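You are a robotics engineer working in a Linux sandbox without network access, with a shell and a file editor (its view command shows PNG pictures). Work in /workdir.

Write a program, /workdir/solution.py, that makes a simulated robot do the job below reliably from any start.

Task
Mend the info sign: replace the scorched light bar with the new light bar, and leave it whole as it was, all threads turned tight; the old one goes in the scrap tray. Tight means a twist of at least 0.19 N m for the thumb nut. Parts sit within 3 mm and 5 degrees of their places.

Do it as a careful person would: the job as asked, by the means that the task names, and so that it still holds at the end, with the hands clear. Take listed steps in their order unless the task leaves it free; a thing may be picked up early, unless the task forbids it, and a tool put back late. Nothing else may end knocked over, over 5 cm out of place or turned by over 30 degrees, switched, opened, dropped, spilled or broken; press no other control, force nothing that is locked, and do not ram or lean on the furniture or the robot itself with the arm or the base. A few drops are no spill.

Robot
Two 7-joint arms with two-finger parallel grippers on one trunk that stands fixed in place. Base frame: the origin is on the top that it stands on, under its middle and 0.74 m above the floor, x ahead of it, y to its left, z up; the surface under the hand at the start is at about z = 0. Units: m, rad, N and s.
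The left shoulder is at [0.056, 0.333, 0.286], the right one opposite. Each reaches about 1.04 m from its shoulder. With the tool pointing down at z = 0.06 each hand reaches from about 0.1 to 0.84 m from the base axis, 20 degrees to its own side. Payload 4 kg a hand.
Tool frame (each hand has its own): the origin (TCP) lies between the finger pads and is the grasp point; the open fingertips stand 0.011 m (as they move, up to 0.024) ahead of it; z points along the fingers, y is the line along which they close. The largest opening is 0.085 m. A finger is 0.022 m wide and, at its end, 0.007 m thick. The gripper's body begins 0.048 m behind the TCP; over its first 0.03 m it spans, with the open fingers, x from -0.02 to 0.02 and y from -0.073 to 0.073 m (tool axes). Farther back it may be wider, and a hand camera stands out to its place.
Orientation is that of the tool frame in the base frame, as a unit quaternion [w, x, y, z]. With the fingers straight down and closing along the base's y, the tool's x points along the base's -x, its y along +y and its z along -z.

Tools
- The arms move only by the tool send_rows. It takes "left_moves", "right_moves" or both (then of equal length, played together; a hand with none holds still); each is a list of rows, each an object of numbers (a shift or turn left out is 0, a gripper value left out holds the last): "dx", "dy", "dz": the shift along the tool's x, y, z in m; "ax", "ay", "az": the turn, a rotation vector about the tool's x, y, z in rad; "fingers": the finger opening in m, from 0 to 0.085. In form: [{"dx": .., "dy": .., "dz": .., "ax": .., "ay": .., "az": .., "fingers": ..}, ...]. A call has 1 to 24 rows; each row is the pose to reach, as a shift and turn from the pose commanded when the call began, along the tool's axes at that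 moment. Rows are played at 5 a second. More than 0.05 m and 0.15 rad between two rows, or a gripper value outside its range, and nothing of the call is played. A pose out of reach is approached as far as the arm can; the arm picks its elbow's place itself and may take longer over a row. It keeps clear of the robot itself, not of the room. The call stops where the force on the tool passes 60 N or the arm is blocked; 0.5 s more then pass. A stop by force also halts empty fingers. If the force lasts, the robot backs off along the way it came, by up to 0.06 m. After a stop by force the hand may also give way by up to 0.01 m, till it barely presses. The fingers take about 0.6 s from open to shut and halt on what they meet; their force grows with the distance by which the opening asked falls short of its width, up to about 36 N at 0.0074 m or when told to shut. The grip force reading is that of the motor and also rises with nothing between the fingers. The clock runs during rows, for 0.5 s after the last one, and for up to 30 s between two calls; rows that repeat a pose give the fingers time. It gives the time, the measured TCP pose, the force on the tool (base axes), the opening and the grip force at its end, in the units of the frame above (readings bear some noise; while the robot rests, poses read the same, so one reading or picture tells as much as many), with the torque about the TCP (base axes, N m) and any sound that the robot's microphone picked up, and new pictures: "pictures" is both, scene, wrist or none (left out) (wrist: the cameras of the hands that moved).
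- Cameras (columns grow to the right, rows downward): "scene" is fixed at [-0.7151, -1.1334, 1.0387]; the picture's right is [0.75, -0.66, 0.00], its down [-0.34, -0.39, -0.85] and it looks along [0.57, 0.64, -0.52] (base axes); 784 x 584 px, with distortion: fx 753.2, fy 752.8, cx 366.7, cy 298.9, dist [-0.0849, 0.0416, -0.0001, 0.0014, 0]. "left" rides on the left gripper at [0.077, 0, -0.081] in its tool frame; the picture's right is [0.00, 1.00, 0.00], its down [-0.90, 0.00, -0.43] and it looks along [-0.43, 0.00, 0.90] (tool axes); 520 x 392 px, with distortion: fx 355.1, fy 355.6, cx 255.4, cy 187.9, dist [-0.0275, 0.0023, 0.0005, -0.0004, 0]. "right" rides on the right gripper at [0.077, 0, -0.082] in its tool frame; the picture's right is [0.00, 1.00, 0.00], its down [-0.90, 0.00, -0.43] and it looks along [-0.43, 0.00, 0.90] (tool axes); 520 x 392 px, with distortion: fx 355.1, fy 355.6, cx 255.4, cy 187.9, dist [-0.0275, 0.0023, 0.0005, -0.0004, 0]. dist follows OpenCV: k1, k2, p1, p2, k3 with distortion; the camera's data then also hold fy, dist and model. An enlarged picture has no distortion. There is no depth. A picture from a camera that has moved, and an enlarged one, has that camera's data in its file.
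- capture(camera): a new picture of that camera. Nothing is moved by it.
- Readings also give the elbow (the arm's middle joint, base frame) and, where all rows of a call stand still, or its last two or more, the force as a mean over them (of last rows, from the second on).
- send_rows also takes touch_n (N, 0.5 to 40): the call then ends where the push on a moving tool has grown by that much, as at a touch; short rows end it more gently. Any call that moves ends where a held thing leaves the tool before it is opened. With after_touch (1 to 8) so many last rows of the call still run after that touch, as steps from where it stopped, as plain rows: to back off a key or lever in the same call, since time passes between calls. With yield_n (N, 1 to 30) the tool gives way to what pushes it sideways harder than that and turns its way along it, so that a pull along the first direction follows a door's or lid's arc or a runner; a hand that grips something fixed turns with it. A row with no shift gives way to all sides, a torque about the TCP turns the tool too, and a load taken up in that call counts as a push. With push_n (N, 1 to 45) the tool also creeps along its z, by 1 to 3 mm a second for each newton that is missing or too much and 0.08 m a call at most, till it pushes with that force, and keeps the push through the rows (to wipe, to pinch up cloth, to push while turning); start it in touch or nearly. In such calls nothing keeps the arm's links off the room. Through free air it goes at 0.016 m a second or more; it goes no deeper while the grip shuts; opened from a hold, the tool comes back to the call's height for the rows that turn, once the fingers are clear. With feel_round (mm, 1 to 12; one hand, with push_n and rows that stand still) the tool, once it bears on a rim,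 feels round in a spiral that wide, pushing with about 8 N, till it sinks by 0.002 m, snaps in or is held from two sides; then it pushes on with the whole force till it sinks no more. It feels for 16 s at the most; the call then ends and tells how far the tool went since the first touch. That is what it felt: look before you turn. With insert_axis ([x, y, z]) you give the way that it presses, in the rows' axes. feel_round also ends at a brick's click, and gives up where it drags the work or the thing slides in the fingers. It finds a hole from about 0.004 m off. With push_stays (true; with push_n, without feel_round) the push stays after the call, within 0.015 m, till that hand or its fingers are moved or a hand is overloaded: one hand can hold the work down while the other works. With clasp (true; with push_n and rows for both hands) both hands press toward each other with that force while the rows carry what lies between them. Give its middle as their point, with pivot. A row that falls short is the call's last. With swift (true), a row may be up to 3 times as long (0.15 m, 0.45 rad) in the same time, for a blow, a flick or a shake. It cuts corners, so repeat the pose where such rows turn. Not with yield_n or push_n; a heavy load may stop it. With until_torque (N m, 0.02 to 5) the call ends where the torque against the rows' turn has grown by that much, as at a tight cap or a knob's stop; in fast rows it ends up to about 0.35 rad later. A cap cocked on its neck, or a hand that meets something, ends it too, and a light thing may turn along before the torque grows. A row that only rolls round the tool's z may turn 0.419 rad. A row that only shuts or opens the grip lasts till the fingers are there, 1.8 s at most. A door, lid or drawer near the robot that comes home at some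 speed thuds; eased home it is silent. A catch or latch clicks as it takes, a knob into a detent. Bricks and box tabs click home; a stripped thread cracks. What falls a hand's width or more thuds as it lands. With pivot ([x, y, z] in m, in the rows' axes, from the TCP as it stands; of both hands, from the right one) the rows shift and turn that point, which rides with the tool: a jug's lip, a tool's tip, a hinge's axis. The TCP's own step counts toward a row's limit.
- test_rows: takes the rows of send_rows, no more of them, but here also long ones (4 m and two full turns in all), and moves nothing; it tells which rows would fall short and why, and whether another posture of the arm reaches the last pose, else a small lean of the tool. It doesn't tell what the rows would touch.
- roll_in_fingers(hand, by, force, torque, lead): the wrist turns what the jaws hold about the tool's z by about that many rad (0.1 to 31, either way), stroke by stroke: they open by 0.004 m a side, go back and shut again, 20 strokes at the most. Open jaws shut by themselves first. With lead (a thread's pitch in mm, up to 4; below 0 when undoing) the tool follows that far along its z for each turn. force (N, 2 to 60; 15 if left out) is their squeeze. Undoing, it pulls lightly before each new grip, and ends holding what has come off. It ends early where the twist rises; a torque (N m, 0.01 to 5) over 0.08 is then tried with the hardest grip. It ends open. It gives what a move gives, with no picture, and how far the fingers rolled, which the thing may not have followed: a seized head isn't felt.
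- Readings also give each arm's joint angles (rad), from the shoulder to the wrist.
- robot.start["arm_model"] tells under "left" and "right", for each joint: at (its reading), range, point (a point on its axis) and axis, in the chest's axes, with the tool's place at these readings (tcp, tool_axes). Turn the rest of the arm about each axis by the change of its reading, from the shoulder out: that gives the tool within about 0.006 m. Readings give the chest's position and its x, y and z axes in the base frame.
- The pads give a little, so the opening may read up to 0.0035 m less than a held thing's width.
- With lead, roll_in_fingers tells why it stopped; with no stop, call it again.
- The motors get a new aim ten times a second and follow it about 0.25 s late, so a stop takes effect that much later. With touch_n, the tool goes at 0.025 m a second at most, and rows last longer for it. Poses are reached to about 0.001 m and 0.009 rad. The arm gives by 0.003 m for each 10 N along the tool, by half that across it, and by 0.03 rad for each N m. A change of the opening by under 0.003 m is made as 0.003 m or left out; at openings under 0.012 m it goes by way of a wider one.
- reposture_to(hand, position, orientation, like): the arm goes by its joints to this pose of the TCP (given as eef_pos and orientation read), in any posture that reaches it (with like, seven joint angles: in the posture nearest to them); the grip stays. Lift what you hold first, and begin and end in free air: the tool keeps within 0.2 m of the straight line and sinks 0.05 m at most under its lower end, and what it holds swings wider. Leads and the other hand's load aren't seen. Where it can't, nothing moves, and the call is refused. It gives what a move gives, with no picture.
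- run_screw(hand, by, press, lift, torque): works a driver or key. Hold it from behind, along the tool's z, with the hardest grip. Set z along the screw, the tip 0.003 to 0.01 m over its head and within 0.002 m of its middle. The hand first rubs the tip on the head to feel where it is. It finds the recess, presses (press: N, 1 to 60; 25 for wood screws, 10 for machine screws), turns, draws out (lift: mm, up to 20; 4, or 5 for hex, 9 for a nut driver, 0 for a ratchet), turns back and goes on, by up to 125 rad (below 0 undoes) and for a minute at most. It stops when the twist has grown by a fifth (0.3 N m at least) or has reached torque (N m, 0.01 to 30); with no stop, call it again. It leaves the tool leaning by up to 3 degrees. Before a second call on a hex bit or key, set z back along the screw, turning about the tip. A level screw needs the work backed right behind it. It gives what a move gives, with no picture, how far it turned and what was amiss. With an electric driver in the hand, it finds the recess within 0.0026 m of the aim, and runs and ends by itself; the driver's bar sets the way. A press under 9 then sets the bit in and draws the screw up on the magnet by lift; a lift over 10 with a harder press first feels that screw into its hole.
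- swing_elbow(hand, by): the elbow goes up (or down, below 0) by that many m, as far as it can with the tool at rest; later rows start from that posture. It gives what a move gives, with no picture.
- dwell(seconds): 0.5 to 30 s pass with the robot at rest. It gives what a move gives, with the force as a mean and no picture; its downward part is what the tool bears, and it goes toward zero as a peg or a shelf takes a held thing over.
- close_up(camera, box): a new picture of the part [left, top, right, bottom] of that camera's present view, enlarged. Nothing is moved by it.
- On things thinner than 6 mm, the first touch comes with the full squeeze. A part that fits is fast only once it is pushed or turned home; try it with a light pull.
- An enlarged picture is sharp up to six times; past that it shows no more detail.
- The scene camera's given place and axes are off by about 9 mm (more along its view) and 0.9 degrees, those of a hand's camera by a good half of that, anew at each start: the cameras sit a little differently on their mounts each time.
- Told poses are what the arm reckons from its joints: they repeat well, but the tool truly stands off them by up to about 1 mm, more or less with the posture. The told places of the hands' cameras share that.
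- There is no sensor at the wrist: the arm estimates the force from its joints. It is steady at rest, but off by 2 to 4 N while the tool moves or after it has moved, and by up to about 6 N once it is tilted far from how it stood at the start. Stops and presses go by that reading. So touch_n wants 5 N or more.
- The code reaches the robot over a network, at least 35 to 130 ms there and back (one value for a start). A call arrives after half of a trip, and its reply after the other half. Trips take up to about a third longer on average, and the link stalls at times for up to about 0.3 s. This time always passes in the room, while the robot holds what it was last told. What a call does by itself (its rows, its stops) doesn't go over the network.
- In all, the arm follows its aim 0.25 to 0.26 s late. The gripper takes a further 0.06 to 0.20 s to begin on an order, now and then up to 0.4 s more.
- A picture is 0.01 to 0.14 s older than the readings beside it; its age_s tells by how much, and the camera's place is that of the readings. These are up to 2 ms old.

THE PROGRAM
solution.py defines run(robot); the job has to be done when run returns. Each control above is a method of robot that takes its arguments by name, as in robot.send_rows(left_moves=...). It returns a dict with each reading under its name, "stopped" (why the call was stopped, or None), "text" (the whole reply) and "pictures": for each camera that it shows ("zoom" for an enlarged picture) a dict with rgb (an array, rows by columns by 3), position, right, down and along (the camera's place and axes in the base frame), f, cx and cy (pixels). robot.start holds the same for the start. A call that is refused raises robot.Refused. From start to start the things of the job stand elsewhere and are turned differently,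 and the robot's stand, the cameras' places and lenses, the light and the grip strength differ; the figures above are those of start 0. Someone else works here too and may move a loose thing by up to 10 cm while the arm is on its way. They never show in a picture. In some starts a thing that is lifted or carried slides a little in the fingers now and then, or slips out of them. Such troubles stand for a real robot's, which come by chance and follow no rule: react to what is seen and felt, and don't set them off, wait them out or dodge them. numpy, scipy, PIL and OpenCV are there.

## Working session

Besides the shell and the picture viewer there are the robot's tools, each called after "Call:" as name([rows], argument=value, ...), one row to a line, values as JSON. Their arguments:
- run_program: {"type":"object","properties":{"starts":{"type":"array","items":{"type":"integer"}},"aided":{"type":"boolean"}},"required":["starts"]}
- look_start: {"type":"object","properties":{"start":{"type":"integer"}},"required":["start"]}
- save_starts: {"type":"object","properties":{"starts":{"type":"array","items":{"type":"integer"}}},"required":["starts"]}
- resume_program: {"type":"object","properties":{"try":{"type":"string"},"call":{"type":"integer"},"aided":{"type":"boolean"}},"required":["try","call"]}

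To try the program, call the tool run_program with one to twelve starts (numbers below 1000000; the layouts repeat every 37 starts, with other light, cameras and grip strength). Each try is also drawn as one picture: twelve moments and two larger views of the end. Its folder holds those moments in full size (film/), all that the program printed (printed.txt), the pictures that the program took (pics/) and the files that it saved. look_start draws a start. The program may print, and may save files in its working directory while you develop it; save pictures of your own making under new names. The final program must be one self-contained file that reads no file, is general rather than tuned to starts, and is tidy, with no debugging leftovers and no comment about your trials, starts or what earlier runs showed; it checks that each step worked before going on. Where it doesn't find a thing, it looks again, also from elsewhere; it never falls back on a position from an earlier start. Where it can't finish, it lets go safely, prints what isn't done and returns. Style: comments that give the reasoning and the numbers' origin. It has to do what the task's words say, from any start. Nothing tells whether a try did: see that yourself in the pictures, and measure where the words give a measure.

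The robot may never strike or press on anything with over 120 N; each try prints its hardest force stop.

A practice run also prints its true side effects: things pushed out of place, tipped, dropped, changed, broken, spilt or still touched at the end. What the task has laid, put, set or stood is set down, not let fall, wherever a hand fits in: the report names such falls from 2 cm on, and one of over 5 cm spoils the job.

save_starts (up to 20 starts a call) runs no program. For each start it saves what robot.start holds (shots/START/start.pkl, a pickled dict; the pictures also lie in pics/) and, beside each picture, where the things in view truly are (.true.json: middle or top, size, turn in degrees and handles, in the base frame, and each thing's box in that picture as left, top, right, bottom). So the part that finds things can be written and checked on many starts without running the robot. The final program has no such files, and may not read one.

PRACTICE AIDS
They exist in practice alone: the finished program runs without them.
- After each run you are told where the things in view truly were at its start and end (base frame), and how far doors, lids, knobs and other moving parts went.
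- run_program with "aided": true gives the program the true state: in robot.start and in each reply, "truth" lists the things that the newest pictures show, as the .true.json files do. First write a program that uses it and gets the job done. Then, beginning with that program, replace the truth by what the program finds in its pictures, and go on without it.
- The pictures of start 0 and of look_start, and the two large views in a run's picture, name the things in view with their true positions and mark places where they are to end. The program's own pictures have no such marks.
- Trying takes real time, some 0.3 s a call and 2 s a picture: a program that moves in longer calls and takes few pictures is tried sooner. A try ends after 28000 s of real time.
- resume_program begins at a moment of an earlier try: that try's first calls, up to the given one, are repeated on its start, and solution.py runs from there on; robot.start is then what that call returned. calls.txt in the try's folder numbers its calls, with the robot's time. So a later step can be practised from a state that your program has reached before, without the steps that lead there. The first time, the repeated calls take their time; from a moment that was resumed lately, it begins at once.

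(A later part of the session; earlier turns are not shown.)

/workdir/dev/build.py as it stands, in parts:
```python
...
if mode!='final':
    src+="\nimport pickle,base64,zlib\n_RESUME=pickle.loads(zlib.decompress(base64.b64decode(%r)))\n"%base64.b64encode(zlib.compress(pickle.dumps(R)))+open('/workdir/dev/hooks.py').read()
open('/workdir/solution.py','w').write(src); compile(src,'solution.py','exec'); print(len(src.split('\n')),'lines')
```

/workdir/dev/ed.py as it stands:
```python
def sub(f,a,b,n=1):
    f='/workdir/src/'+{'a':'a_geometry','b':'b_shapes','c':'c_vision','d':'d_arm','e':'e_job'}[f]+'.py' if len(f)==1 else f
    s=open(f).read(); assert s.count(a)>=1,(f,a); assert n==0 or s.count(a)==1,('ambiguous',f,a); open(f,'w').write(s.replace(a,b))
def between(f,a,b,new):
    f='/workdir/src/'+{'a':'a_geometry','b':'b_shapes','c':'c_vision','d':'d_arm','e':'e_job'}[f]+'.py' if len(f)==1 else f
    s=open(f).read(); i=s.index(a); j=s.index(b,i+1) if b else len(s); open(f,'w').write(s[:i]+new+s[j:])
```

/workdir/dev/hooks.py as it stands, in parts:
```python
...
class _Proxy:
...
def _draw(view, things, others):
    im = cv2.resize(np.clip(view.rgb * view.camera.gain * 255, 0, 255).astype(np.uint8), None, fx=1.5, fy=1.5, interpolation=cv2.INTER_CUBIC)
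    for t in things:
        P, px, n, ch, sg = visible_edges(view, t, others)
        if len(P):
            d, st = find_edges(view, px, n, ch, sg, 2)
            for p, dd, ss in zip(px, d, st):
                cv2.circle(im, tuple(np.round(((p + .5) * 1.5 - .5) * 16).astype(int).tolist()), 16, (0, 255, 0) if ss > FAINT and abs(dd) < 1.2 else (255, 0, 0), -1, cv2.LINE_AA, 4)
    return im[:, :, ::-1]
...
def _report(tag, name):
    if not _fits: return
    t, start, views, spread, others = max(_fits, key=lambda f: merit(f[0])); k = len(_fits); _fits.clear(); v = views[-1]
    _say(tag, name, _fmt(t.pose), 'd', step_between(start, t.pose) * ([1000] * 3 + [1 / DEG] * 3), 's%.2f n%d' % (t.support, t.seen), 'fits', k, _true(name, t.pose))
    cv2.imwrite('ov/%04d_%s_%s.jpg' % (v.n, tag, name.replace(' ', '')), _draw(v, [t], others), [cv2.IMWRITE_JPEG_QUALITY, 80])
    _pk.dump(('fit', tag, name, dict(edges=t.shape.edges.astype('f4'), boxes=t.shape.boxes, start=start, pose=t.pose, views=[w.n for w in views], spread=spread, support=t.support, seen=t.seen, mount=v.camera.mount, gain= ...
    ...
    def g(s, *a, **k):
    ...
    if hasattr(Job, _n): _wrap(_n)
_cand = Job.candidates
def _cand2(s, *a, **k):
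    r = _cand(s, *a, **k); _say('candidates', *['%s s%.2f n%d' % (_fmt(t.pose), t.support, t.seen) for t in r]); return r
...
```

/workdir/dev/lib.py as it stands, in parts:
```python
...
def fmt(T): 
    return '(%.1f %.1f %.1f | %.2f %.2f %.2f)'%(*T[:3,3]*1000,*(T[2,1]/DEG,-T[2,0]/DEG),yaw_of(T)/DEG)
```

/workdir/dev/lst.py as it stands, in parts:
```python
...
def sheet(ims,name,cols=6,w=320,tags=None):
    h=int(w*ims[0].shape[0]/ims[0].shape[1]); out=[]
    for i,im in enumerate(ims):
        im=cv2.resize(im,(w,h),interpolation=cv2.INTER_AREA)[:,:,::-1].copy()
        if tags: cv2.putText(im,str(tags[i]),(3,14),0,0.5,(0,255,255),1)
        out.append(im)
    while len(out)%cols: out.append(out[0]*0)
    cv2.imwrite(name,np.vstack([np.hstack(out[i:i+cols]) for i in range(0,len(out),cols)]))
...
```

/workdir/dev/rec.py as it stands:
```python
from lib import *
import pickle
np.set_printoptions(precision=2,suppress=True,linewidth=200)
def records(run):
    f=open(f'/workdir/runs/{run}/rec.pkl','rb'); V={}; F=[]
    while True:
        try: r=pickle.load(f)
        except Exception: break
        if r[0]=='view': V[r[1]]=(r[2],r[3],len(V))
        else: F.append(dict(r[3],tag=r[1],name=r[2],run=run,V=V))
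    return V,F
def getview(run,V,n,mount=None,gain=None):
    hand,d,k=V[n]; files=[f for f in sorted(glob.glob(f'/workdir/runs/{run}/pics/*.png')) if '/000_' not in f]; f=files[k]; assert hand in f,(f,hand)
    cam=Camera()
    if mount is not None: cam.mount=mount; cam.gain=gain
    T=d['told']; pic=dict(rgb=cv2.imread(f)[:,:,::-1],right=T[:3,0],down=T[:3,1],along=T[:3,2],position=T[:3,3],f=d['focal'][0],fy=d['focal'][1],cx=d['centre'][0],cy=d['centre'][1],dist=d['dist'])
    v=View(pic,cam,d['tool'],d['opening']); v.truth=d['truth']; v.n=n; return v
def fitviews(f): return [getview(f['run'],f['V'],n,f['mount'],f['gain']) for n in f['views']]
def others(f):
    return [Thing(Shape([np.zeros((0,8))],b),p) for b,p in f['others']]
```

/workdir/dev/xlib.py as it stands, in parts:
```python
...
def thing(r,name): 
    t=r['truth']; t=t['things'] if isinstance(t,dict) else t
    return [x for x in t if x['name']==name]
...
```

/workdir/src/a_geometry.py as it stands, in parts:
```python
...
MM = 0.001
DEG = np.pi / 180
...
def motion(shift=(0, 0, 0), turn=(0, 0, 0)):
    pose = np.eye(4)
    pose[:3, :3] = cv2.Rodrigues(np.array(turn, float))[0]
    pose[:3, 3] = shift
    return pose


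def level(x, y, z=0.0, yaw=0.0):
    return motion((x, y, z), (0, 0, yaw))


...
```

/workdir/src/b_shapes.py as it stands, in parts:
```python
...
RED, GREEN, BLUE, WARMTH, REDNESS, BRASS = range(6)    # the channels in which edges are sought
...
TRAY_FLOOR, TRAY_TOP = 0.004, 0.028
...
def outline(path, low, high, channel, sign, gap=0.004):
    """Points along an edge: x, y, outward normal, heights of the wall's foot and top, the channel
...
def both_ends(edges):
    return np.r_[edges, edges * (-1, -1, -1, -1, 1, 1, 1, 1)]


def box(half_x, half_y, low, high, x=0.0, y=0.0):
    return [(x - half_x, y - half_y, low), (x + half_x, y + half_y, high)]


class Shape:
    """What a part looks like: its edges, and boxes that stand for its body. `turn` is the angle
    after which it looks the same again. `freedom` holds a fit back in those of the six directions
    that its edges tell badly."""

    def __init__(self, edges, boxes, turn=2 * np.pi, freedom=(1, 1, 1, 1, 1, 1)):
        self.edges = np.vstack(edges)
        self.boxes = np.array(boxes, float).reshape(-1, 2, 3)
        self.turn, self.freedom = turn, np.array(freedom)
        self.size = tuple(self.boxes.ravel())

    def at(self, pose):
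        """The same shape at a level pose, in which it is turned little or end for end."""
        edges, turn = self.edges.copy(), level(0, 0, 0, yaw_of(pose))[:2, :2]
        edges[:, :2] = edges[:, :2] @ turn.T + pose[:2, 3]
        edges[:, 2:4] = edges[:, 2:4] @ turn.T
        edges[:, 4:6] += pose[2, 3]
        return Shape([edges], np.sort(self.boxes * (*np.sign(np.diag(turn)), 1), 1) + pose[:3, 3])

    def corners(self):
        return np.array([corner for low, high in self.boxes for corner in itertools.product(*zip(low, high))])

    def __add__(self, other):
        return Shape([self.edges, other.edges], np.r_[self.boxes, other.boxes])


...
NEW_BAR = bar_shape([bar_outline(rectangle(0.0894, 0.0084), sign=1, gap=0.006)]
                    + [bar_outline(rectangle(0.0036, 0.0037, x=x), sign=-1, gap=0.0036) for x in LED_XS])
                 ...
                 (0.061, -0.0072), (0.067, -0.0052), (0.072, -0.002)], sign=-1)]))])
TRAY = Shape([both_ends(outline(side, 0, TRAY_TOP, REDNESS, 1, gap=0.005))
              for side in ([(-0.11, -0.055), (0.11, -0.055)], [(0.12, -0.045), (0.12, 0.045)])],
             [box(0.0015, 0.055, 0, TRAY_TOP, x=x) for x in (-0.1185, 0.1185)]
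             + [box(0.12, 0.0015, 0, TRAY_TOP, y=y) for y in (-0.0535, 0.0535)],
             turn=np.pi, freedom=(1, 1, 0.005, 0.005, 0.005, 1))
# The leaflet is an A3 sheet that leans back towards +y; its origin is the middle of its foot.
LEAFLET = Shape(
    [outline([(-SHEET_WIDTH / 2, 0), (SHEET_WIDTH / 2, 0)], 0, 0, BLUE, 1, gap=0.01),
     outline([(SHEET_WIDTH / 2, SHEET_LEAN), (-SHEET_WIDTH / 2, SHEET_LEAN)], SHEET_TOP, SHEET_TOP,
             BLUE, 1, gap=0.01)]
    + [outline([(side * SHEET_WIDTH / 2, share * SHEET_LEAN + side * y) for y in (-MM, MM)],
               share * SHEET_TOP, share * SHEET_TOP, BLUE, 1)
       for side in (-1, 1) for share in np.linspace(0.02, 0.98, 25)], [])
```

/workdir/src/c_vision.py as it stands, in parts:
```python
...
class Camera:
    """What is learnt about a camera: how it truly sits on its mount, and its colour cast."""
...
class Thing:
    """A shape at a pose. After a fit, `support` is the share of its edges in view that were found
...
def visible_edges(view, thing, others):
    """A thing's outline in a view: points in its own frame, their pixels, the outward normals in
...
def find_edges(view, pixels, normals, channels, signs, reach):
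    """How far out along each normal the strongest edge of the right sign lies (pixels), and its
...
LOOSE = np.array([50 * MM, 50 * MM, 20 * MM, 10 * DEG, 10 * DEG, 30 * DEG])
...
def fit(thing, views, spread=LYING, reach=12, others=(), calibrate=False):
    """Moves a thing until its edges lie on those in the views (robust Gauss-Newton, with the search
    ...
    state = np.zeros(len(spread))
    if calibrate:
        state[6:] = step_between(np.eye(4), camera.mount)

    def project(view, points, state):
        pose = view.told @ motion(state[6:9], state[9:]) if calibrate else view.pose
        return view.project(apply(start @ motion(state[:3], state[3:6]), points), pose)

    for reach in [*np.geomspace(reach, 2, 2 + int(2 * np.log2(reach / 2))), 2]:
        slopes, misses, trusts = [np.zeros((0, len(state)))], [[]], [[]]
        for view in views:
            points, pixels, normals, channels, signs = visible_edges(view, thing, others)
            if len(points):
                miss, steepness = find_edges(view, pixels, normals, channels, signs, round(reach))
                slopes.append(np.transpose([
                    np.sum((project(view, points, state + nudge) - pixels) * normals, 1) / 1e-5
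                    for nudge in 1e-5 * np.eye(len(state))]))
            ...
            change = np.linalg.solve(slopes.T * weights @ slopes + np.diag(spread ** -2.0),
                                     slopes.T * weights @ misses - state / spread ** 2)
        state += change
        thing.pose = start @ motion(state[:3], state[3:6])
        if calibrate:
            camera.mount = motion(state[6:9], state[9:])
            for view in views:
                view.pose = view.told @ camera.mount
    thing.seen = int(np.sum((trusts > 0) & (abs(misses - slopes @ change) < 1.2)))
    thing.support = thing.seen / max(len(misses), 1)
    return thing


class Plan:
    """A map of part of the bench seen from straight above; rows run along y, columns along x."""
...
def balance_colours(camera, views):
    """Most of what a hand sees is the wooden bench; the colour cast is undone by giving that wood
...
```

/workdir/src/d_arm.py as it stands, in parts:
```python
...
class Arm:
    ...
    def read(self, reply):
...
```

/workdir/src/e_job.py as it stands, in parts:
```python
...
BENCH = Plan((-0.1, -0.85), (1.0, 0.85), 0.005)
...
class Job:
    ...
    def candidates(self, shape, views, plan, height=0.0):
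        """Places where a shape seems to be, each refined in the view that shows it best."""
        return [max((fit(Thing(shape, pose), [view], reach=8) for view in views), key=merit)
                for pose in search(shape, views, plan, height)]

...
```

Call:
run_program(starts=[0,3,11,17,20,25], aided=true)

```text
start 0: the program ran to its end; ended at 390 s after 133 calls; force stops 0; side effects: none; picture: runs/026_start0/film.png
truly, at the start (base frame, m): sign housing middle [0.325, 0.187, 0.027], turned -32.0 degrees; new light bar middle [0.279, -0.077, 0.008], turned -74.0 degrees; sign face middle [0.325, 0.187, 0.047], turned -32.0 degrees; sign frame middle [0.325, 0.187, 0.047], turned -32.0 degrees; thumb nut middle [0.202, 0.265, 0.053], turned -32.0 degrees; thumb nut middle [0.447, 0.109, 0.053], turned -32.0 degrees; scrap top [0.348, -0.393, 0.004], turned 7.0 degrees; repair leaflet middle [0.66, -0.216, 0.133], turned -104.0 degrees; scrap tray middle [0.348, -0.393, 0.014], turned 7.0 degrees
truly, at the end (base frame, m): sign housing middle [0.325, 0.187, 0.027], turned -32.0 degrees; new light bar middle [0.279, -0.077, 0.008], turned -74.0 degrees; sign face middle [0.325, 0.187, 0.047], turned -32.0 degrees; sign frame middle [0.325, 0.187, 0.047], turned -32.0 degrees; thumb nut middle [0.202, 0.265, 0.053], turned -32.0 degrees; thumb nut middle [0.447, 0.109, 0.053], turned -32.0 degrees; scrap top [0.348, -0.393, 0.004], turned 7.0 degrees
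Trying again: the scrap tray wasn't found.
Trying again: the scrap tray wasn't found.
Trying again: the scrap tray wasn't found.
Not done: find the things; take off a thumb nut; take off a thumb nut; take off the frame; take out the face; find the scorched bar; put the scorched bar in the tray; fit the new bar; fit the face; fit the frame; screw a thumb nut tight; screw a thumb nut tight; clear the hands.

start 3: the program ran to its end; ended at 440 s after 155 calls; force stops 0; side effects: none; picture: runs/026_start3/film.png
truly, at the start (base frame, m): sign housing middle [0.337, 0.112, 0.027], turned -97.0 degrees; new light bar middle [0.171, -0.212, 0.008], turned -157.0 degrees; sign face middle [0.337, 0.112, 0.047], turned -97.0 degrees; sign frame middle [0.337, 0.112, 0.047], turned -97.0 degrees; thumb nut middle [0.353, 0.257, 0.053], turned -97.0 degrees; thumb nut middle [0.32, -0.032, 0.053], turned -97.0 degrees; scrap top [0.425, -0.32, 0.004], turned -114.0 degrees; scrap tray middle [0.425, -0.32, 0.014], turned -114.0 degrees; repair leaflet middle [0.713, 0.101, 0.133], turned -85.0 degrees
truly, at the end (base frame, m): sign housing middle [0.337, 0.112, 0.027], turned -97.0 degrees; new light bar middle [0.171, -0.212, 0.008], turned -157.0 degrees; sign face middle [0.337, 0.112, 0.047], turned -97.0 degrees; sign frame middle [0.337, 0.112, 0.047], turned -97.0 degrees; thumb nut middle [0.353, 0.257, 0.053], turned -97.0 degrees; thumb nut middle [0.32, -0.032, 0.053], turned -97.0 degrees; scrap top [0.425, -0.32, 0.004], turned -114.0 degrees
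Trying again: the scrap tray wasn't found.
Trying again: the scrap tray wasn't found.
Trying again: the scrap tray wasn't found.
Not done: find the things; take off a thumb nut; take off a thumb nut; take off the frame; take out the face; find the scorched bar; put the scorched bar in the tray; fit the new bar; fit the face; fit the frame; screw a thumb nut tight; screw a thumb nut tight; clear the hands.

start 11: the program ran to its end; ended at 808 s after 283 calls; force stops 0; side effects: none; picture: runs/026_start11/film.png
truly, at the start (base frame, m): sign housing middle [0.473, -0.125, 0.027], turned 71.0 degrees; new light bar middle [0.746, -0.097, 0.008], turned 103.0 degrees; sign face middle [0.473, -0.125, 0.047], turned 71.0 degrees; sign frame middle [0.473, -0.125, 0.047], turned 71.0 degrees; thumb nut middle [0.425, -0.262, 0.053], turned 71.0 degrees; thumb nut middle [0.522, 0.011, 0.053], turned 71.0 degrees; scrap top [0.763, 0.089, 0.004], turned -168.0 degrees; repair leaflet middle [0.699, 0.322, 0.133], turned -2.0 degrees; scrap tray middle [0.763, 0.089, 0.014], turned -168.0 degrees
truly, at the end (base frame, m): sign housing middle [0.473, -0.125, 0.027], turned 71.0 degrees; new light bar middle [0.746, -0.097, 0.008], turned 103.0 degrees; sign face middle [0.473, -0.125, 0.047], turned 71.0 degrees; sign frame middle [0.473, -0.125, 0.047], turned 71.0 degrees; thumb nut middle [0.425, -0.262, 0.053], turned 71.0 degrees; thumb nut middle [0.522, 0.011, 0.053], turned 71.0 degrees; scrap top [0.763, 0.089, 0.004], turned -168.0 degrees
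Trying again: the scrap tray wasn't found.
Trying again: the scrap tray wasn't found.
Trying again: the scrap tray wasn't found.
Not done: find the things; take off a thumb nut; take off a thumb nut; take off the frame; take out the face; find the scorched bar; put the scorched bar in the tray; fit the new bar; fit the face; fit the frame; screw a thumb nut tight; screw a thumb nut tight; clear the hands.

start 17: the program ran to its end; ended at 447 s after 159 calls; force stops 0; side effects: none; picture: runs/026_start17/film.png
truly, at the start (base frame, m): sign housing middle [0.281, -0.065, 0.027], turned -37.0 degrees; new light bar middle [0.233, -0.369, 0.008], turned 138.0 degrees; sign face middle [0.281, -0.065, 0.047], turned -37.0 degrees; sign frame middle [0.281, -0.065, 0.047], turned -37.0 degrees; thumb nut middle [0.165, 0.022, 0.053], turned -37.0 degrees; thumb nut middle [0.397, -0.151, 0.053], turned -37.0 degrees; scrap top [0.426, -0.378, 0.004], turned -85.0 degrees; scrap tray middle [0.426, -0.378, 0.014], turned -85.0 degrees; repair leaflet middle [0.632, -0.078, 0.133], turned -93.0 degrees
truly, at the end (base frame, m): sign housing middle [0.281, -0.065, 0.027], turned -37.0 degrees; new light bar middle [0.233, -0.369, 0.008], turned 138.0 degrees; sign face middle [0.281, -0.065, 0.047], turned -37.0 degrees; sign frame middle [0.281, -0.065, 0.047], turned -37.0 degrees; thumb nut middle [0.165, 0.022, 0.053], turned -37.0 degrees; thumb nut middle [0.397, -0.151, 0.053], turned -37.0 degrees; scrap top [0.426, -0.378, 0.004], turned -85.0 degrees
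Trying again: the scrap tray wasn't found.
Trying again: the scrap tray wasn't found.
Trying again: the scrap tray wasn't found.
Not done: find the things; take off a thumb nut; take off a thumb nut; take off the frame; take out the face; find the scorched bar; put the scorched bar in the tray; fit the new bar; fit the face; fit the frame; screw a thumb nut tight; screw a thumb nut tight; clear the hands.

start 20: the program ran to its end; ended at 469 s after 161 calls; force stops 0; side effects: none; picture: runs/026_start20/film.png
truly, at the start (base frame, m): sign housing middle [0.363, 0.186, 0.027], turned -146.0 degrees; new light bar middle [0.083, -0.111, 0.008], turned -93.0 degrees; sign face middle [0.363, 0.186, 0.047], turned -146.0 degrees; sign frame middle [0.363, 0.186, 0.047], turned -146.0 degrees; thumb nut middle [0.483, 0.266, 0.053], turned -146.0 degrees; thumb nut middle [0.242, 0.105, 0.053], turned -146.0 degrees; scrap top [0.339, -0.246, 0.004], turned 98.0 degrees; scrap tray middle [0.339, -0.246, 0.014], turned 98.0 degrees; repair leaflet middle [0.661, 0.078, 0.133], turned -90.0 degrees
truly, at the end (base frame, m): sign housing middle [0.363, 0.186, 0.027], turned -146.0 degrees; new light bar middle [0.083, -0.111, 0.008], turned -93.0 degrees; sign face middle [0.363, 0.186, 0.047], turned -146.0 degrees; sign frame middle [0.363, 0.186, 0.047], turned -146.0 degrees; thumb nut middle [0.483, 0.266, 0.053], turned -146.0 degrees; thumb nut middle [0.242, 0.105, 0.053], turned -146.0 degrees; scrap top [0.339, -0.246, 0.004], turned 98.0 degrees
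Trying again: the scrap tray wasn't found.
Trying again: the scrap tray wasn't found.
Trying again: the scrap tray wasn't found.
Not done: find the things; take off a thumb nut; take off a thumb nut; take off the frame; take out the face; find the scorched bar; put the scorched bar in the tray; fit the new bar; fit the face; fit the frame; screw a thumb nut tight; screw a thumb nut tight; clear the hands.

start 25: the program ran to its end; ended at 438 s after 153 calls; force stops 0; side effects: none; picture: runs/026_start25/film.png
truly, at the start (base frame, m): sign housing middle [0.313, -0.103, 0.027], turned -57.0 degrees; new light bar middle [0.161, -0.402, 0.008], turned 71.0 degrees; sign face middle [0.313, -0.103, 0.047], turned -57.0 degrees; sign frame middle [0.313, -0.103, 0.047], turned -57.0 degrees; thumb nut middle [0.234, 0.019, 0.053], turned -57.0 degrees; thumb nut middle [0.392, -0.224, 0.053], turned -57.0 degrees; scrap top [0.464, -0.502, 0.004], turned 82.0 degrees; scrap tray middle [0.464, -0.502, 0.014], turned 82.0 degrees; repair leaflet middle [0.675, -0.327, 0.133], turned -84.0 degrees
truly, at the end (base frame, m): sign housing middle [0.313, -0.103, 0.027], turned -57.0 degrees; new light bar middle [0.161, -0.402, 0.008], turned 71.0 degrees; sign face middle [0.313, -0.103, 0.047], turned -57.0 degrees; sign frame middle [0.313, -0.103, 0.047], turned -57.0 degrees; thumb nut middle [0.234, 0.019, 0.053], turned -57.0 degrees; thumb nut middle [0.392, -0.224, 0.053], turned -57.0 degrees; scrap top [0.464, -0.502, 0.004], turned 82.0 degrees
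Trying again: the scrap tray wasn't found.
Trying again: the scrap tray wasn't found.
Trying again: the scrap tray wasn't found.
Not done: find the things; take off a thumb nut; take off a thumb nut; take off the frame; take out the face; find the scorched bar; put the scorched bar in the tray; fit the new bar; fit the face; fit the frame; screw a thumb nut tight; screw a thumb nut tight; clear the hands.
```

```bash
cd /workdir && cat > dev/t9.py <<'EOF'
from rec import *
import pickle
ims=[]
for run in ('026_start0','026_start3','026_start20'):
    V,F=records(run); L=open(f'runs/{run}/log.txt').read().split('\n')
    i=[k for k,l in enumerate(L) if 'identify scrap' in l][0]; n0=int(L[i].split()[0]); print(L[i+1][:200])
    st=[l for l in L[:i] if 'mount' in l]
    ns=[n for n in V if n>n0][:2]
    for n in ns:
        v=getview(run,V,n); ims.append(cv2.resize((v.rgb*255).astype(np.uint8),None,fx=1.8,fy=1.8,interpolation=cv2.INTER_CUBIC))
sheet(ims[:4],'dev/m.jpg',2,936)
EOF
python dev/t9.py
```

```text
  53  158.2 candidates (349.3 -392.2 -0.0 | 0.00 0.00 7.47) s0.98 n59 (239.8 -403.1 -0.0 | 0.00 0.00 5.29) s0.27 n34 (445.4 -379.0 -0.0 | 0.00 -0.00 8.01) s0.43 n41 (833.8 -616.6 -0.0 | 0.00 -0.00 153
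  52  145.6 candidates (424.9 -322.5 -0.0 | -0.00 -0.00 65.63) s0.91 n92 (380.2 -420.1 -0.0 | -0.00 0.00 65.25) s0.58 n35 (473.7 -219.4 -0.0 | 0.00 -0.00 64.65) s0.62 n35 (801.9 592.9 -0.0 | 0.00 0.00
  52  158.7 candidates (338.9 -244.3 -0.0 | -0.00 -0.00 98.55) s0.97 n70 (323.7 -134.4 -0.0 | 0.00 -0.00 98.31) s0.33 n41 (356.1 -354.1 -0.0 | 0.00 0.00 98.50) s0.49 n39 (800.0 591.1 -0.0 | 0.00 0.00 
```

View /workdir/dev/m.jpg

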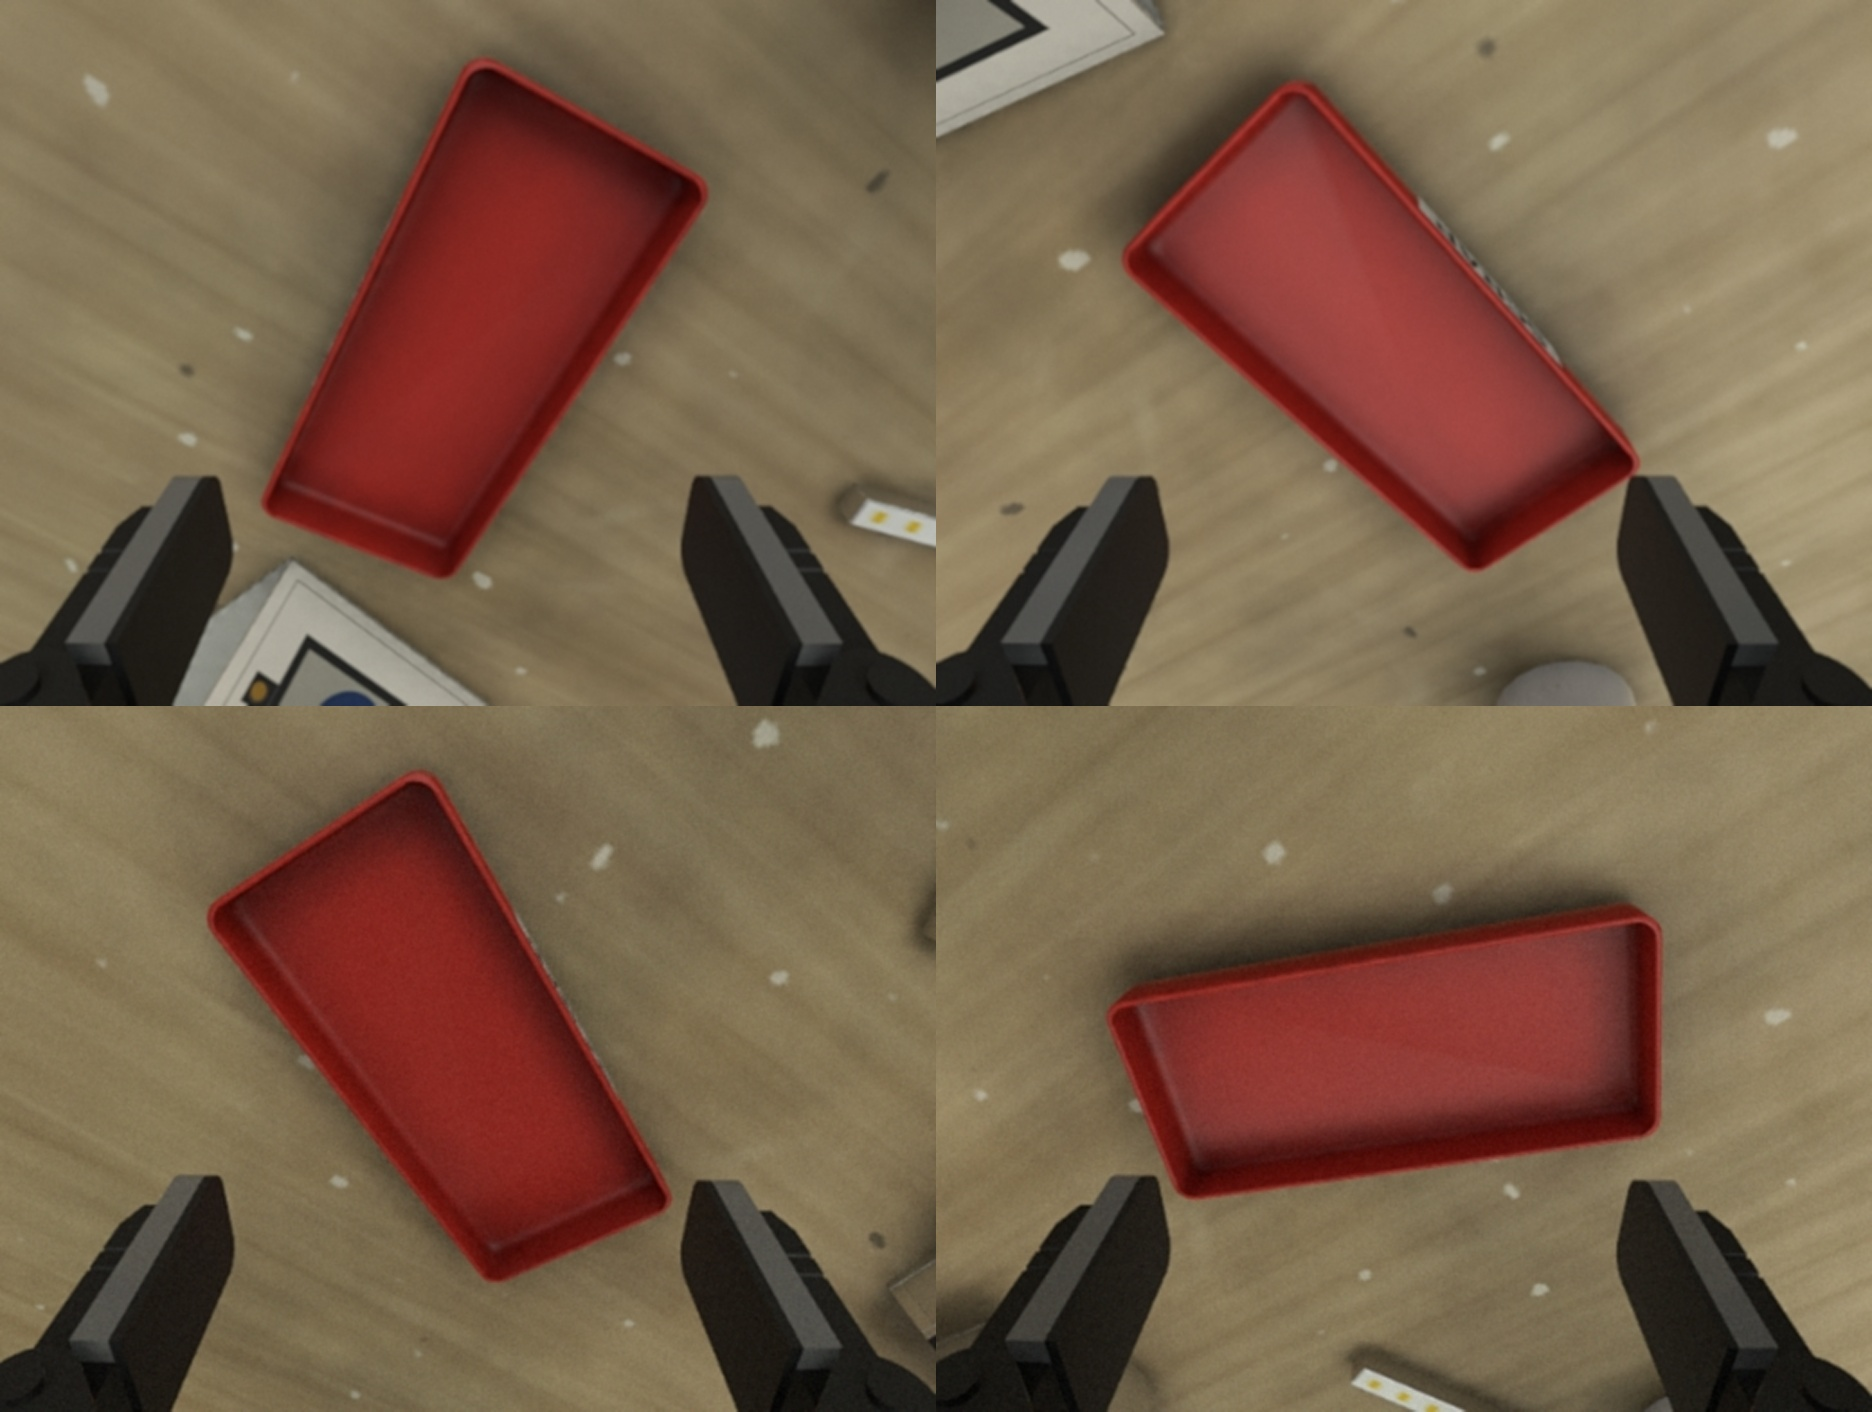

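```bash
cd /workdir && cat >> dev/rec.py <<'EOF'
import re
def cameras(run,V,upto):
    "mounts (from the log) and gains (from the first survey) as they were at call upto"
    out={}; hand=None
    for l in open(f'/workdir/runs/{run}/log.txt'):
        m=re.match(r' *(\d+) ',l)
        if not m or int(m[1])>upto: break
        if '== calibrate' in l: hand=l.split()[4]
        if 'mount [' in l: x=np.array(l.split('mount [')[1].split(']')[0].split(),float); out[hand]=motion(x[:3]*MM,x[3:]*DEG)
    for hand in out:
        vs=[getview(run,V,n) for n in list(V)[:8] if V[n][0]==hand]; cam=Camera(); balance_colours(cam,vs); out[hand]=(out[hand],cam.gain)
    return out
EOF
cat > dev/t9.py <<'EOF'
from rec import *
cases=[]
for run in sorted(glob.glob('runs/026*')):
    run=run[5:]; V,F=records(run); L=open(f'runs/{run}/log.txt').read().split('\n')
    i=[k for k,l in enumerate(L) if 'identify scrap' in l][0]; n0=int(L[i].split()[0]); g=np.array(re.findall(r'-?[\d.]+',L[i+1].split('(')[1].split(')')[0]),float)
    C=cameras(run,V,n0); vs=[getview(run,V,n,*C[V[n][0]]) for n in [n for n in V if n>n0][:2]]
    cases.append((vs,level(g[0]*MM,g[1]*MM,0,g[5]*DEG)))
def tray(hx,hy,top,low): return Shape([both_ends(outline(side, low, top, REDNESS, 1, gap=0.005)) for side in ([(-0.11, -hy), (0.11, -hy)], [(hx, -0.045), (hx, 0.045)])],TRAY.boxes*[.97,.95,.8],turn=np.pi,freedom=TRAY.freedom)
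for hx,hy,top,low in [(.12,.055,.028,0),(.12,.055,.026,0),(.12,.055,.027,0),(.12,.055,.026,.004),(.12,.055,.026,.01),(.1195,.0545,.027,0),(.1195,.0545,.028,0),(.1195,.0545,.027,.005),(.119,.054,.028,0),(.119,.0545,.028,0.003)]:
    print(hx,hy,top,low,*['%.2f'%fit(Thing(tray(hx,hy,top,low),p),vs,LOOSE,20).support for vs,p in cases])
for vs,p in cases[:3]:
    t=fit(Thing(tray(.1195,.0545,.027,0),p),vs,LOOSE,20)
    for v in vs:
        P,px,n,ch,sg=visible_edges(v,t,[]); d,st=find_edges(v,px,n,ch,sg,5)
        print(*['%s z%d %.1f(%.1f)'%(k,1000*P[m,2].mean(),np.median(d[m]),np.std(d[m])) for k,m in (('+x',P[:,0]>.115),('-x',P[:,0]<-.115),('+y',P[:,1]>.05),('-y',P[:,1]<-.05)) if m.any()])
EOF
python dev/t9.py
```

```text
0.12 0.055 0.028 0 0.47 0.39 0.43 0.51 0.50 0.50
0.12 0.055 0.026 0 0.77 0.56 0.66 0.75 0.70 0.78
0.12 0.055 0.027 0 0.67 0.48 0.54 0.58 0.60 0.75
0.12 0.055 0.026 0.004 0.78 0.48 0.76 0.83 0.83 0.91
0.12 0.055 0.026 0.01 0.85 0.47 0.86 0.85 0.82 0.94
0.1195 0.0545 0.027 0 0.67 0.47 0.76 0.83 0.73 0.83
0.1195 0.0545 0.028 0 0.58 0.51 0.55 0.61 0.59 0.67
0.1195 0.0545 0.027 0.005 0.74 0.48 0.81 0.82 0.84 0.98
0.119 0.054 0.028 0 0.73 0.47 0.75 0.80 0.81 0.85
0.119 0.0545 0.028 0.003 0.69 0.48 0.67 0.73 0.65 0.77
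+x z27 -1.2(0.1) -x z0 2.6(0.1) +y z26 0.1(0.3) -y z0 0.2(0.2)
+x z27 -0.1(0.3) -x z27 -0.4(0.1) +y z26 -0.0(0.7) -y z0 -2.9(1.0)
+x z27 -0.4(0.2) -x z27 -0.1(0.2) +y z0 -0.9(0.9) -y z26 -3.2(0.2)

+x z27 0.3(0.2) -x z27 -0.1(0.1) +y z0 -1.1(2.9) -y z26 -0.2(0.1)
+x z27 -0.5(0.5) -x z27 0.4(0.1) +y z26 -0.2(0.2) -y z0 -2.7(0.7)
```

```bash
cd /workdir && python - <<'EOF'
import sys; sys.path.insert(0,'dev')
from ed import *
sub('b','''    that its edges tell badly."""''','''    that its edges tell badly, and `slack` widens the tolerance for an outline that is only rough."""''')
sub('b','freedom=(1, 1, 1, 1, 1, 1)):','freedom=(1, 1, 1, 1, 1, 1), slack=1):')
sub('b','self.turn, self.freedom = turn, np.array(freedom)','self.turn, self.freedom, self.slack = turn, np.array(freedom), slack')
between('b','TRAY = Shape(','# The leaflet','''# The tray narrows under its rim, so the foot of a wall looks higher than it is.
TRAY = Shape([both_ends(outline(side, 0.006, TRAY_TOP - MM, REDNESS, 1, gap=0.005))
              for side in ([(-0.11, -0.0545), (0.11, -0.0545)], [(0.1195, -0.045), (0.1195, 0.045)])],
             [box(0.0015, 0.054, 0, TRAY_TOP - MM, x=x) for x in (-0.118, 0.118)]
             + [box(0.119, 0.0015, 0, TRAY_TOP - MM, y=y) for y in (-0.053, 0.053)],
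             turn=np.pi, freedom=(1, 1, 0.005, 0.005, 0.005, 1), slack=2)
''')
sub('b','''for share in np.linspace(0.02, 0.98, 25)], [])''','''for share in np.linspace(0.02, 0.98, 25)], [], slack=2)''')
sub('c','''    for reach in [*np.geomspace(reach, 2, 2 + int(2 * np.log2(reach / 2))), 2]:''','''    finest = 2 * thing.shape.slack
    for reach in [*np.geomspace(reach, finest, 2 + int(2 * np.log2(reach / finest))), finest]:''')
sub('c','''(abs(misses - slopes @ change) < 1.2)''','''(abs(misses - slopes @ change) < 0.6 * finest)''')
sub('dev/hooks.py',"_cand = Job.candidates\n","""_refit = Job.refit
def _refit2(s, thing, views, spread, start=None, reach=12):
    if reach != 12: _fits.clear()
    r = _refit(s, thing, views, spread, start, reach)
    if reach != 12: _report('close', thing.name)
    return r
Job.refit = _refit2
_cand = Job.candidates
""")
sub('dev/hooks.py',"abs(dd) < 1.2 else","abs(dd) < 1.2 * t.shape.slack else")
sub('dev/hooks.py',"find_edges(view, px, n, ch, sg, 2)","find_edges(view, px, n, ch, sg, 2 * t.shape.slack)")
EOF
cat > dev/t9.py <<'EOF'
from rec import *
for run in sorted(glob.glob('runs/026*')):
    run=run[5:]; V,F=records(run); L=open(f'runs/{run}/log.txt').read().split('\n')
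    i=[k for k,l in enumerate(L) if 'identify scrap' in l][0]; n0=int(L[i].split()[0]); g=np.array(re.findall(r'-?[\d.]+',L[i+1].split('(')[1].split(')')[0]),float)
    C=cameras(run,V,n0); vs=[getview(run,V,n,*C[V[n][0]]) for n in [n for n in V if n>n0][:2]]
    t=fit(Thing(TRAY,level(g[0]*MM,g[1]*MM,0,g[5]*DEG)),vs,LOOSE,20); print(run,fmt(t.pose),t.support,t.seen)
    sv=[getview(run,V,n,*C[V[n][0]]) for n in list(V)[:8]]
    for sh in (NEW_BAR,TRAY,LEAFLET): print('   ',*['%s s%.2f n%d'%(fmt(t.pose),t.support,t.seen) for t in Job.candidates(None,sh,sv,BENCH if sh is not LEAFLET else Plan(BENCH.low, BENCH.high, 0.01))])
EOF
python dev/t9.py; grep -A14 "identify scrap" runs/026_start11/log.txt | head -30 | cut -c1-200
```

```text
026_start0 (349.4 -392.6 -0.0 | -0.00 0.00 7.32) 0.8709677419354839 216
    (276.4 -75.8 0.0 | -0.00 -0.00 106.40) s1.00 n129 (546.3 -301.1 0.0 | 0.00 0.00 75.74) s0.40 n25 (570.1 -210.3 0.0 | 0.00 0.00 75.75) s0.33 n41 (593.3 -79.9 -0.0 | -0.00 -0.00 75.68) s0.40 n51
    (350.1 -392.0 -0.0 | 0.00 0.00 7.34) s1.00 n124 (240.3 -406.5 -0.0 | 0.00 0.00 7.71) s0.47 n47 (445.9 -379.4 -0.0 | 0.00 -0.00 7.62) s0.48 n60 (834.7 -615.7 0.0 | -0.00 -0.00 153.61) s0.37 n44
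    (569.5 -192.5 -0.0 | -0.00 -0.01 -104.30) s0.86 n76 (406.5 598.4 -0.0 | -0.05 -0.01 179.89) s0.45 n46 (182.0 598.9 -0.1 | -0.03 0.02 179.78) s0.47 n51 (620.1 597.0 -0.0 | -0.02 -0.01 179.82) s0.45 n49
026_start11 (761.7 89.4 -0.0 | 0.00 0.01 12.13) 0.9354838709677419 116
    (746.5 -94.9 -0.0 | -0.00 0.00 103.49) s1.00 n129 (865.0 505.5 -0.0 | 0.00 0.00 177.52) s0.35 n45 (371.5 560.4 -0.0 | -0.00 -0.00 0.07) s0.47 n60 (798.1 234.4 -0.0 | -0.00 -0.00 177.87) s0.46 n38
    (762.7 91.7 -0.0 | -0.00 0.00 12.27) s1.00 n124 (643.5 65.7 -0.0 | -0.00 0.00 12.34) s0.42 n52 (871.7 113.8 0.0 | 0.00 -0.00 15.56) s0.85 n23 (61.8 449.1 -0.0 | -0.00 -0.00 -0.05) s0.35 n43
    (692.7 227.6 -0.2 | 0.07 -0.11 -2.22) s0.77 n72 (741.7 433.0 -0.0 | -0.01 0.02 176.27) s0.32 n20 (436.8 -397.2 -0.0 | 0.04 -0.00 0.13) s0.45 n42 (404.1 267.6 -0.1 | 0.01 0.01 -11.19) s0.24 n26
026_start17 (425.6 -379.3 0.0 | -0.02 -0.00 94.68) 0.9153225806451613 227
    (233.0 -369.4 0.1 | 0.00 0.01 137.78) s1.00 n129 (549.5 37.5 0.0 | 0.00 -0.00 86.83) s0.30 n38 (537.6 -178.4 0.1 | 0.00 0.00 86.86) s0.40 n52 (542.4 -90.5 0.0 | 0.00 0.00 86.92) s0.35 n45
    (426.8 -378.1 -0.0 | 0.00 -0.00 94.70) s1.00 n124 (435.4 -490.0 0.0 | 0.00 -0.00 94.69) s0.40 n49 (417.7 -268.0 0.0 | 0.00 0.00 94.76) s0.56 n50 (469.4 -144.8 -0.0 | 0.00 -0.00 86.87) s0.65 n51
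    (538.1 -71.6 -0.0 | -0.01 -0.03 -92.72) s0.98 n55 (249.6 567.9 -0.0 | -0.00 -0.00 0.39) s0.78 n35 (377.9 -426.8 -0.0 | -0.00 0.00 94.90) s0.65 n15 (132.0 -300.6 0.1 | -0.37 -0.03 -41.55) s0.59 n54
026_start20 (339.6 -246.6 -0.0 | -0.01 0.02 98.28) 0.9149797570850202 226
    (83.5 -112.4 0.0 | 0.00 0.00 86.96) s1.00 n129 (574.3 197.2 -0.0 | 0.00 -0.00 77.49) s0.26 n33 (570.0 119.0 0.0 | 0.00 0.00 90.36) s0.38 n49 (574.9 20.0 -0.0 | 0.00 -0.00 90.40) s0.44 n28
    (339.4 -245.1 -0.0 | -0.00 0.00 98.65) s1.00 n124 (323.9 -135.2 -0.0 | -0.00 -0.00 96.74) s0.52 n44 (356.9 -354.0 0.0 | -0.00 -0.00 98.85) s0.53 n42 (801.5 587.9 -0.0 | 0.00 0.00 90.03) s0.31 n39
    (568.0 77.1 0.2 | -0.00 -0.07 -89.66) s1.00 n68 (396.7 290.3 -0.0 | 0.00 0.00 -17.52) s0.62 n8 (338.8 55.2 -0.0 | 0.01 -0.01 41.96) s0.44 n37 (422.7 -265.3 -0.1 | -0.01 -0.01 -89.07) s0.24 n30
026_start25 (463.5 -502.4 -0.1 | -0.00 -0.00 81.79) 0.9176954732510288 223
    (160.9 -402.1 0.0 | -0.00 -0.00 70.61) s1.00 n129 (576.9 -292.9 0.0 | -0.00 0.00 96.41) s0.33 n43 (595.3 -455.4 -0.0 | 0.00 -0.00 96.51) s0.34 n44 (702.6 -505.6 0.0 | -0.00 0.00 89.08) s0.42 n11
    (464.8 -502.6 -0.0 | 0.00 -0.00 81.75) s1.00 n124 (448.8 -601.3 -0.0 | 0.00 0.00 81.78) s0.50 n52 (481.2 -389.4 -0.0 | 0.00 -0.00 81.71) s0.41 n48 (898.0 617.2 -0.0 | -0.00 -0.00 88.98) s0.26 n27
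    (580.5 -338.2 -0.3 | -0.02 0.03 -83.50) s0.97 n72 (790.0 -421.2 -0.0 | -0.04 0.03 93.25) s0.42 n40 (756.3 -621.2 -0.0 | -0.01 -0.03 -25.56) s0.61 n46 (250.0 470.1 -0.0 | -0.00 0.00 -0.09) s0.91 n31
026_start3 (425.8 -321.0 -0.1 | -0.00 -0.01 65.88) 1.0 247
    (171.5 -212.1 0.1 | 0.00 0.00 23.20) s1.00 n129 (626.4 28.0 -0.0 | -0.00 -0.00 95.22) s0.38 n49 (879.6 579.0 -0.0 | 0.00 0.00 89.97) s0.33 n42 (619.7 118.7 0.0 | 0.00 0.00 95.48) s0.43 n55
    (426.0 -319.8 -0.0 | 0.00 -0.00 65.68) s1.00 n124 (381.0 -420.5 0.0 | 0.00 -0.00 65.63) s0.68 n41 (472.7 -219.0 -0.0 | 0.00 -0.00 65.66) s0.67 n38 (803.3 590.2 -0.0 | 0.00 0.00 90.11) s0.31 n39
    (620.7 93.2 -0.0 | -0.01 -0.04 -84.54) s1.00 n68 (403.1 337.7 0.1 | -0.01 -0.00 0.14) s0.33 n35 (617.2 721.0 -0.0 | 0.00 -0.00 0.10) s0.95 n37 (157.2 -295.1 0.0 | -0.00 0.00 -11.20) s0.64 n25
  52  156.7 == identify scrap tray  
  52  156.7 candidates (765.5 89.5 0.0 | -0.00 -0.00 12.31) s0.94 n30 (643.1 46.7 -0.0 | 0.00 0.00 -18.42) s0.33 n15 (877.1 112.4 0.0 | 0.00 -0.00 15.51) s0.63 n17 (65.0 448.0 -0.0 | -0.00 -0.00 -0.02
  53  163.2     L repo   -> (717.4 122.1 199.8 | -0.14 0.08 -34.19) F [ 1.4 -0.9 -0.9] Tz 0.12 w 0.0852 q [ 0.32  1.11  0.08  0.33 -0.07  1.7  -2.83]  
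  55  166.4     L repo   -> (559.4 347.4 330.3 | 0.11 0.02 -15.87) F [ 2.2 -0.4 -0.3] Tz 0.06 w 0.0852 q [-0.01  0.46  0.06  1.19 -0.02  1.5  -2.81]  
  56  170.2     L repo   -> (261.9 606.5 285.8 | 0.09 0.14 -24.96) F [-0.3 -0.4 -1.2] Tz -0.07 w 0.0852 q [-0.93  0.11  0.01  1.81  0.    1.22 -1.76]  
  57  174.0     L repo   -> (17.2 480.3 200.5 | 0.22 0.07 -34.08) F [-0.2  0.1  1.8] Tz -0.13 w 0.0852 q [-1.79 -0.24  0.05  2.44  0.01  0.94 -0.71]  
  59  178.8     L repo   -> (112.3 480.4 200.2 | -0.10 -0.33 -145.70) F [-0.1 -0.3 -1.3] Tz -0.06 w 0.0852 q [-1.26 -0.22 -0.02  2.43  0.    0.94  0.64]  
  61  182.2     L repo   -> (356.0 505.7 285.0 | -0.00 0.26 125.74) F [-0.2  0.9  0.8] Tz 0.03 w 0.0852 q [-0.59  0.12 -0.06  1.81  0.    1.22  1.48]  
  62  185.4     L repo   -> (553.3 246.4 330.3 | 0.07 0.22 37.30) F [-0.3  0.2 -0.7] Tz 0.05 w 0.0852 q [ 0.17  0.46  0.01  1.18 -0.01  1.5   2.33]  
  63  187.8     L repo   -> (588.2 29.6 199.8 | 0.23 -0.03 17.25) F [-0.6  0.7 -0.9] Tz -0.03 w 0.0852 q [ 0.49  0.8  -0.06  0.99  0.05  1.35  2.29]  
  65  194.2     L repo   -> (644.9 51.5 201.9 | 0.22 -0.13 116.30) F [-0.7  0.6 -1.3] Tz -0.1 w 0.0852 q [ 0.43  0.93 -0.02  0.73  0.02  1.49  0.66]  
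  66  199.6     L repo   -> (690.7 78.9 200.0 | 0.08 -0.14 -145.92) F [-1.5 -1.3 -1. ] Tz -0.05 w 0.0852 q [ 0.39  1.05  0.04  0.48 -0.04  1.62 -0.96]  
  67  199.6 TROUBLE the scrap tray wasn't found
  67  199.6 == find scrap tray
  68  203.2     L repo   -> (127.6 -39.5 359.8 | -0.16 0.32 162.75) F [-0.1 -1.1 -0.5] Tz -0.06 w 0.0852 q [ 1.38  0.15 -0.02  1.52  0.01  1.47 -1.09]  
  69  203.2 == identify scrap tray   
  69  203.2 candidates (-109.2 -135.9 0.0 | 0.00 -0.00 90.15) s0.40 n45 (-169.4 123.7 0.0 | -0.00 0.00 165.72) s0.32 n40 (-52.0 109.4 0.0 | -0.00 -0.00 0.02) s0.19 n24 (-19.0 -70.8 -0.0 | 0.00 -0.00 0
  69  203.2 candidates (-144.3 114.5 40.0 | -0.00 0.00 165.55) s0.33 n41 (-85.6 -140.2 40.0 | 0.00 -0.00 90.12) s0.38 n42 (-34.0 99.1 40.0 | -0.00 0.00 179.80) s0.17 n21 (-148.6 -45.2 40.0 | -0.00 0.0
  70  203.2 REFUSED reposture_to it found no way there; nothing moved {'hand': 'left', 'position': [-0.15681798718158413, -0.1685203828330183, 0.20000000000000018], 'orientation': [1.0892673639909528e
  70  203.2 TROUBLE a move of the left arm was refused: it found no way there; nothing moved
  71  206.7     L repo   -> (326.4 89.0 380.0 | -0.21 -0.14 -121.02) F [-0.8 -2.5 -1.8] Tz -0.05 w 0.0852 q [ 0.78  0.11  0.06  1.51 -0.01  1.53 -1.75]  
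  72  209.4     L repo   -> (399.4 300.2 400.0 | 0.09 -0.21 -44.77) F [ 0.4 -2.5 -1.4] Tz -0.03 w 0.0852 q [ 0.21  0.06  0.14  1.5  -0.01  1.58 -2.43]  
  74  214.8     L repo   -> (400.0 299.6 399.9 | -0.26 -0.02 -134.10) F [-0.2 -0.9 -1.5] Tz -0.06 w 0.0852 q [ 0.15  0.07  0.07  1.49 -0.    1.59 -0.88]  
  76  220.2     L repo   -> (400.1 300.2 399.8 | 0.11 0.04 135.69) F [ 0.8 -2.1  0.2] Tz -0.09 w 0.0852 q [ 0.08  0.07  0.    1.49 -0.    1.58  0.69]  
  78  225.7     L repo   -> (400.0 300.2 399.5 | -0.04 -0.11 46.05) F [ 0.1 -0.9 -1.6] Tz 0.0 w 0.0852 q [ 0.02  0.07 -0.07  1.5   0.01  1.58  2.25]  
  80  229.6     L repo   -> (200.0 620.2 449.9 | 0.10 0.05 129.59) F [ 1.  -1.9  0.4] Tz 0.0 w 0.0852 q [-0.89  0.02  0.24  1.38 -0.01  1.74  2.01]  
  81  237.3     R repo   -> (400.2 -299.5 399.5 | 0.11 -0.04 44.77) F [ 0.6 -0.2 -0.6] Tz -0.01 w 0.0852 q [ 0.06  0.07 -0.02  1.49  0.    1.58 -2.44]  
  83  242.7     R repo   -> (399.9 -299.9 399.7 | 0.11 0.04 134.10) F [-0.1 -0.1  1. ] Tz 0.03 w 0.0852 q [ 0.01  0.07 -0.09  1.49  0.01  1.58 -0.89]  
  85  248.2     R repo   -> (399.3 -300.0 400.1 | 0.32 -0.13 -135.95) F [-0.1 -0.9 -0.3] Tz -0.09 w 0.0852 q [-0.05  0.07 -0.15  1.49  0.02  1.58  0.67]  
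  87  253.6     R repo   -> (399.6 -299.6 399.7 | 0.15 -0.06 -45.90) F [ 0.1  0.2 -0.1] Tz 0.05 w 0.0852 q [ 0.03  0.06 -0.06  1.5   0.    1.58  2.25]  
```

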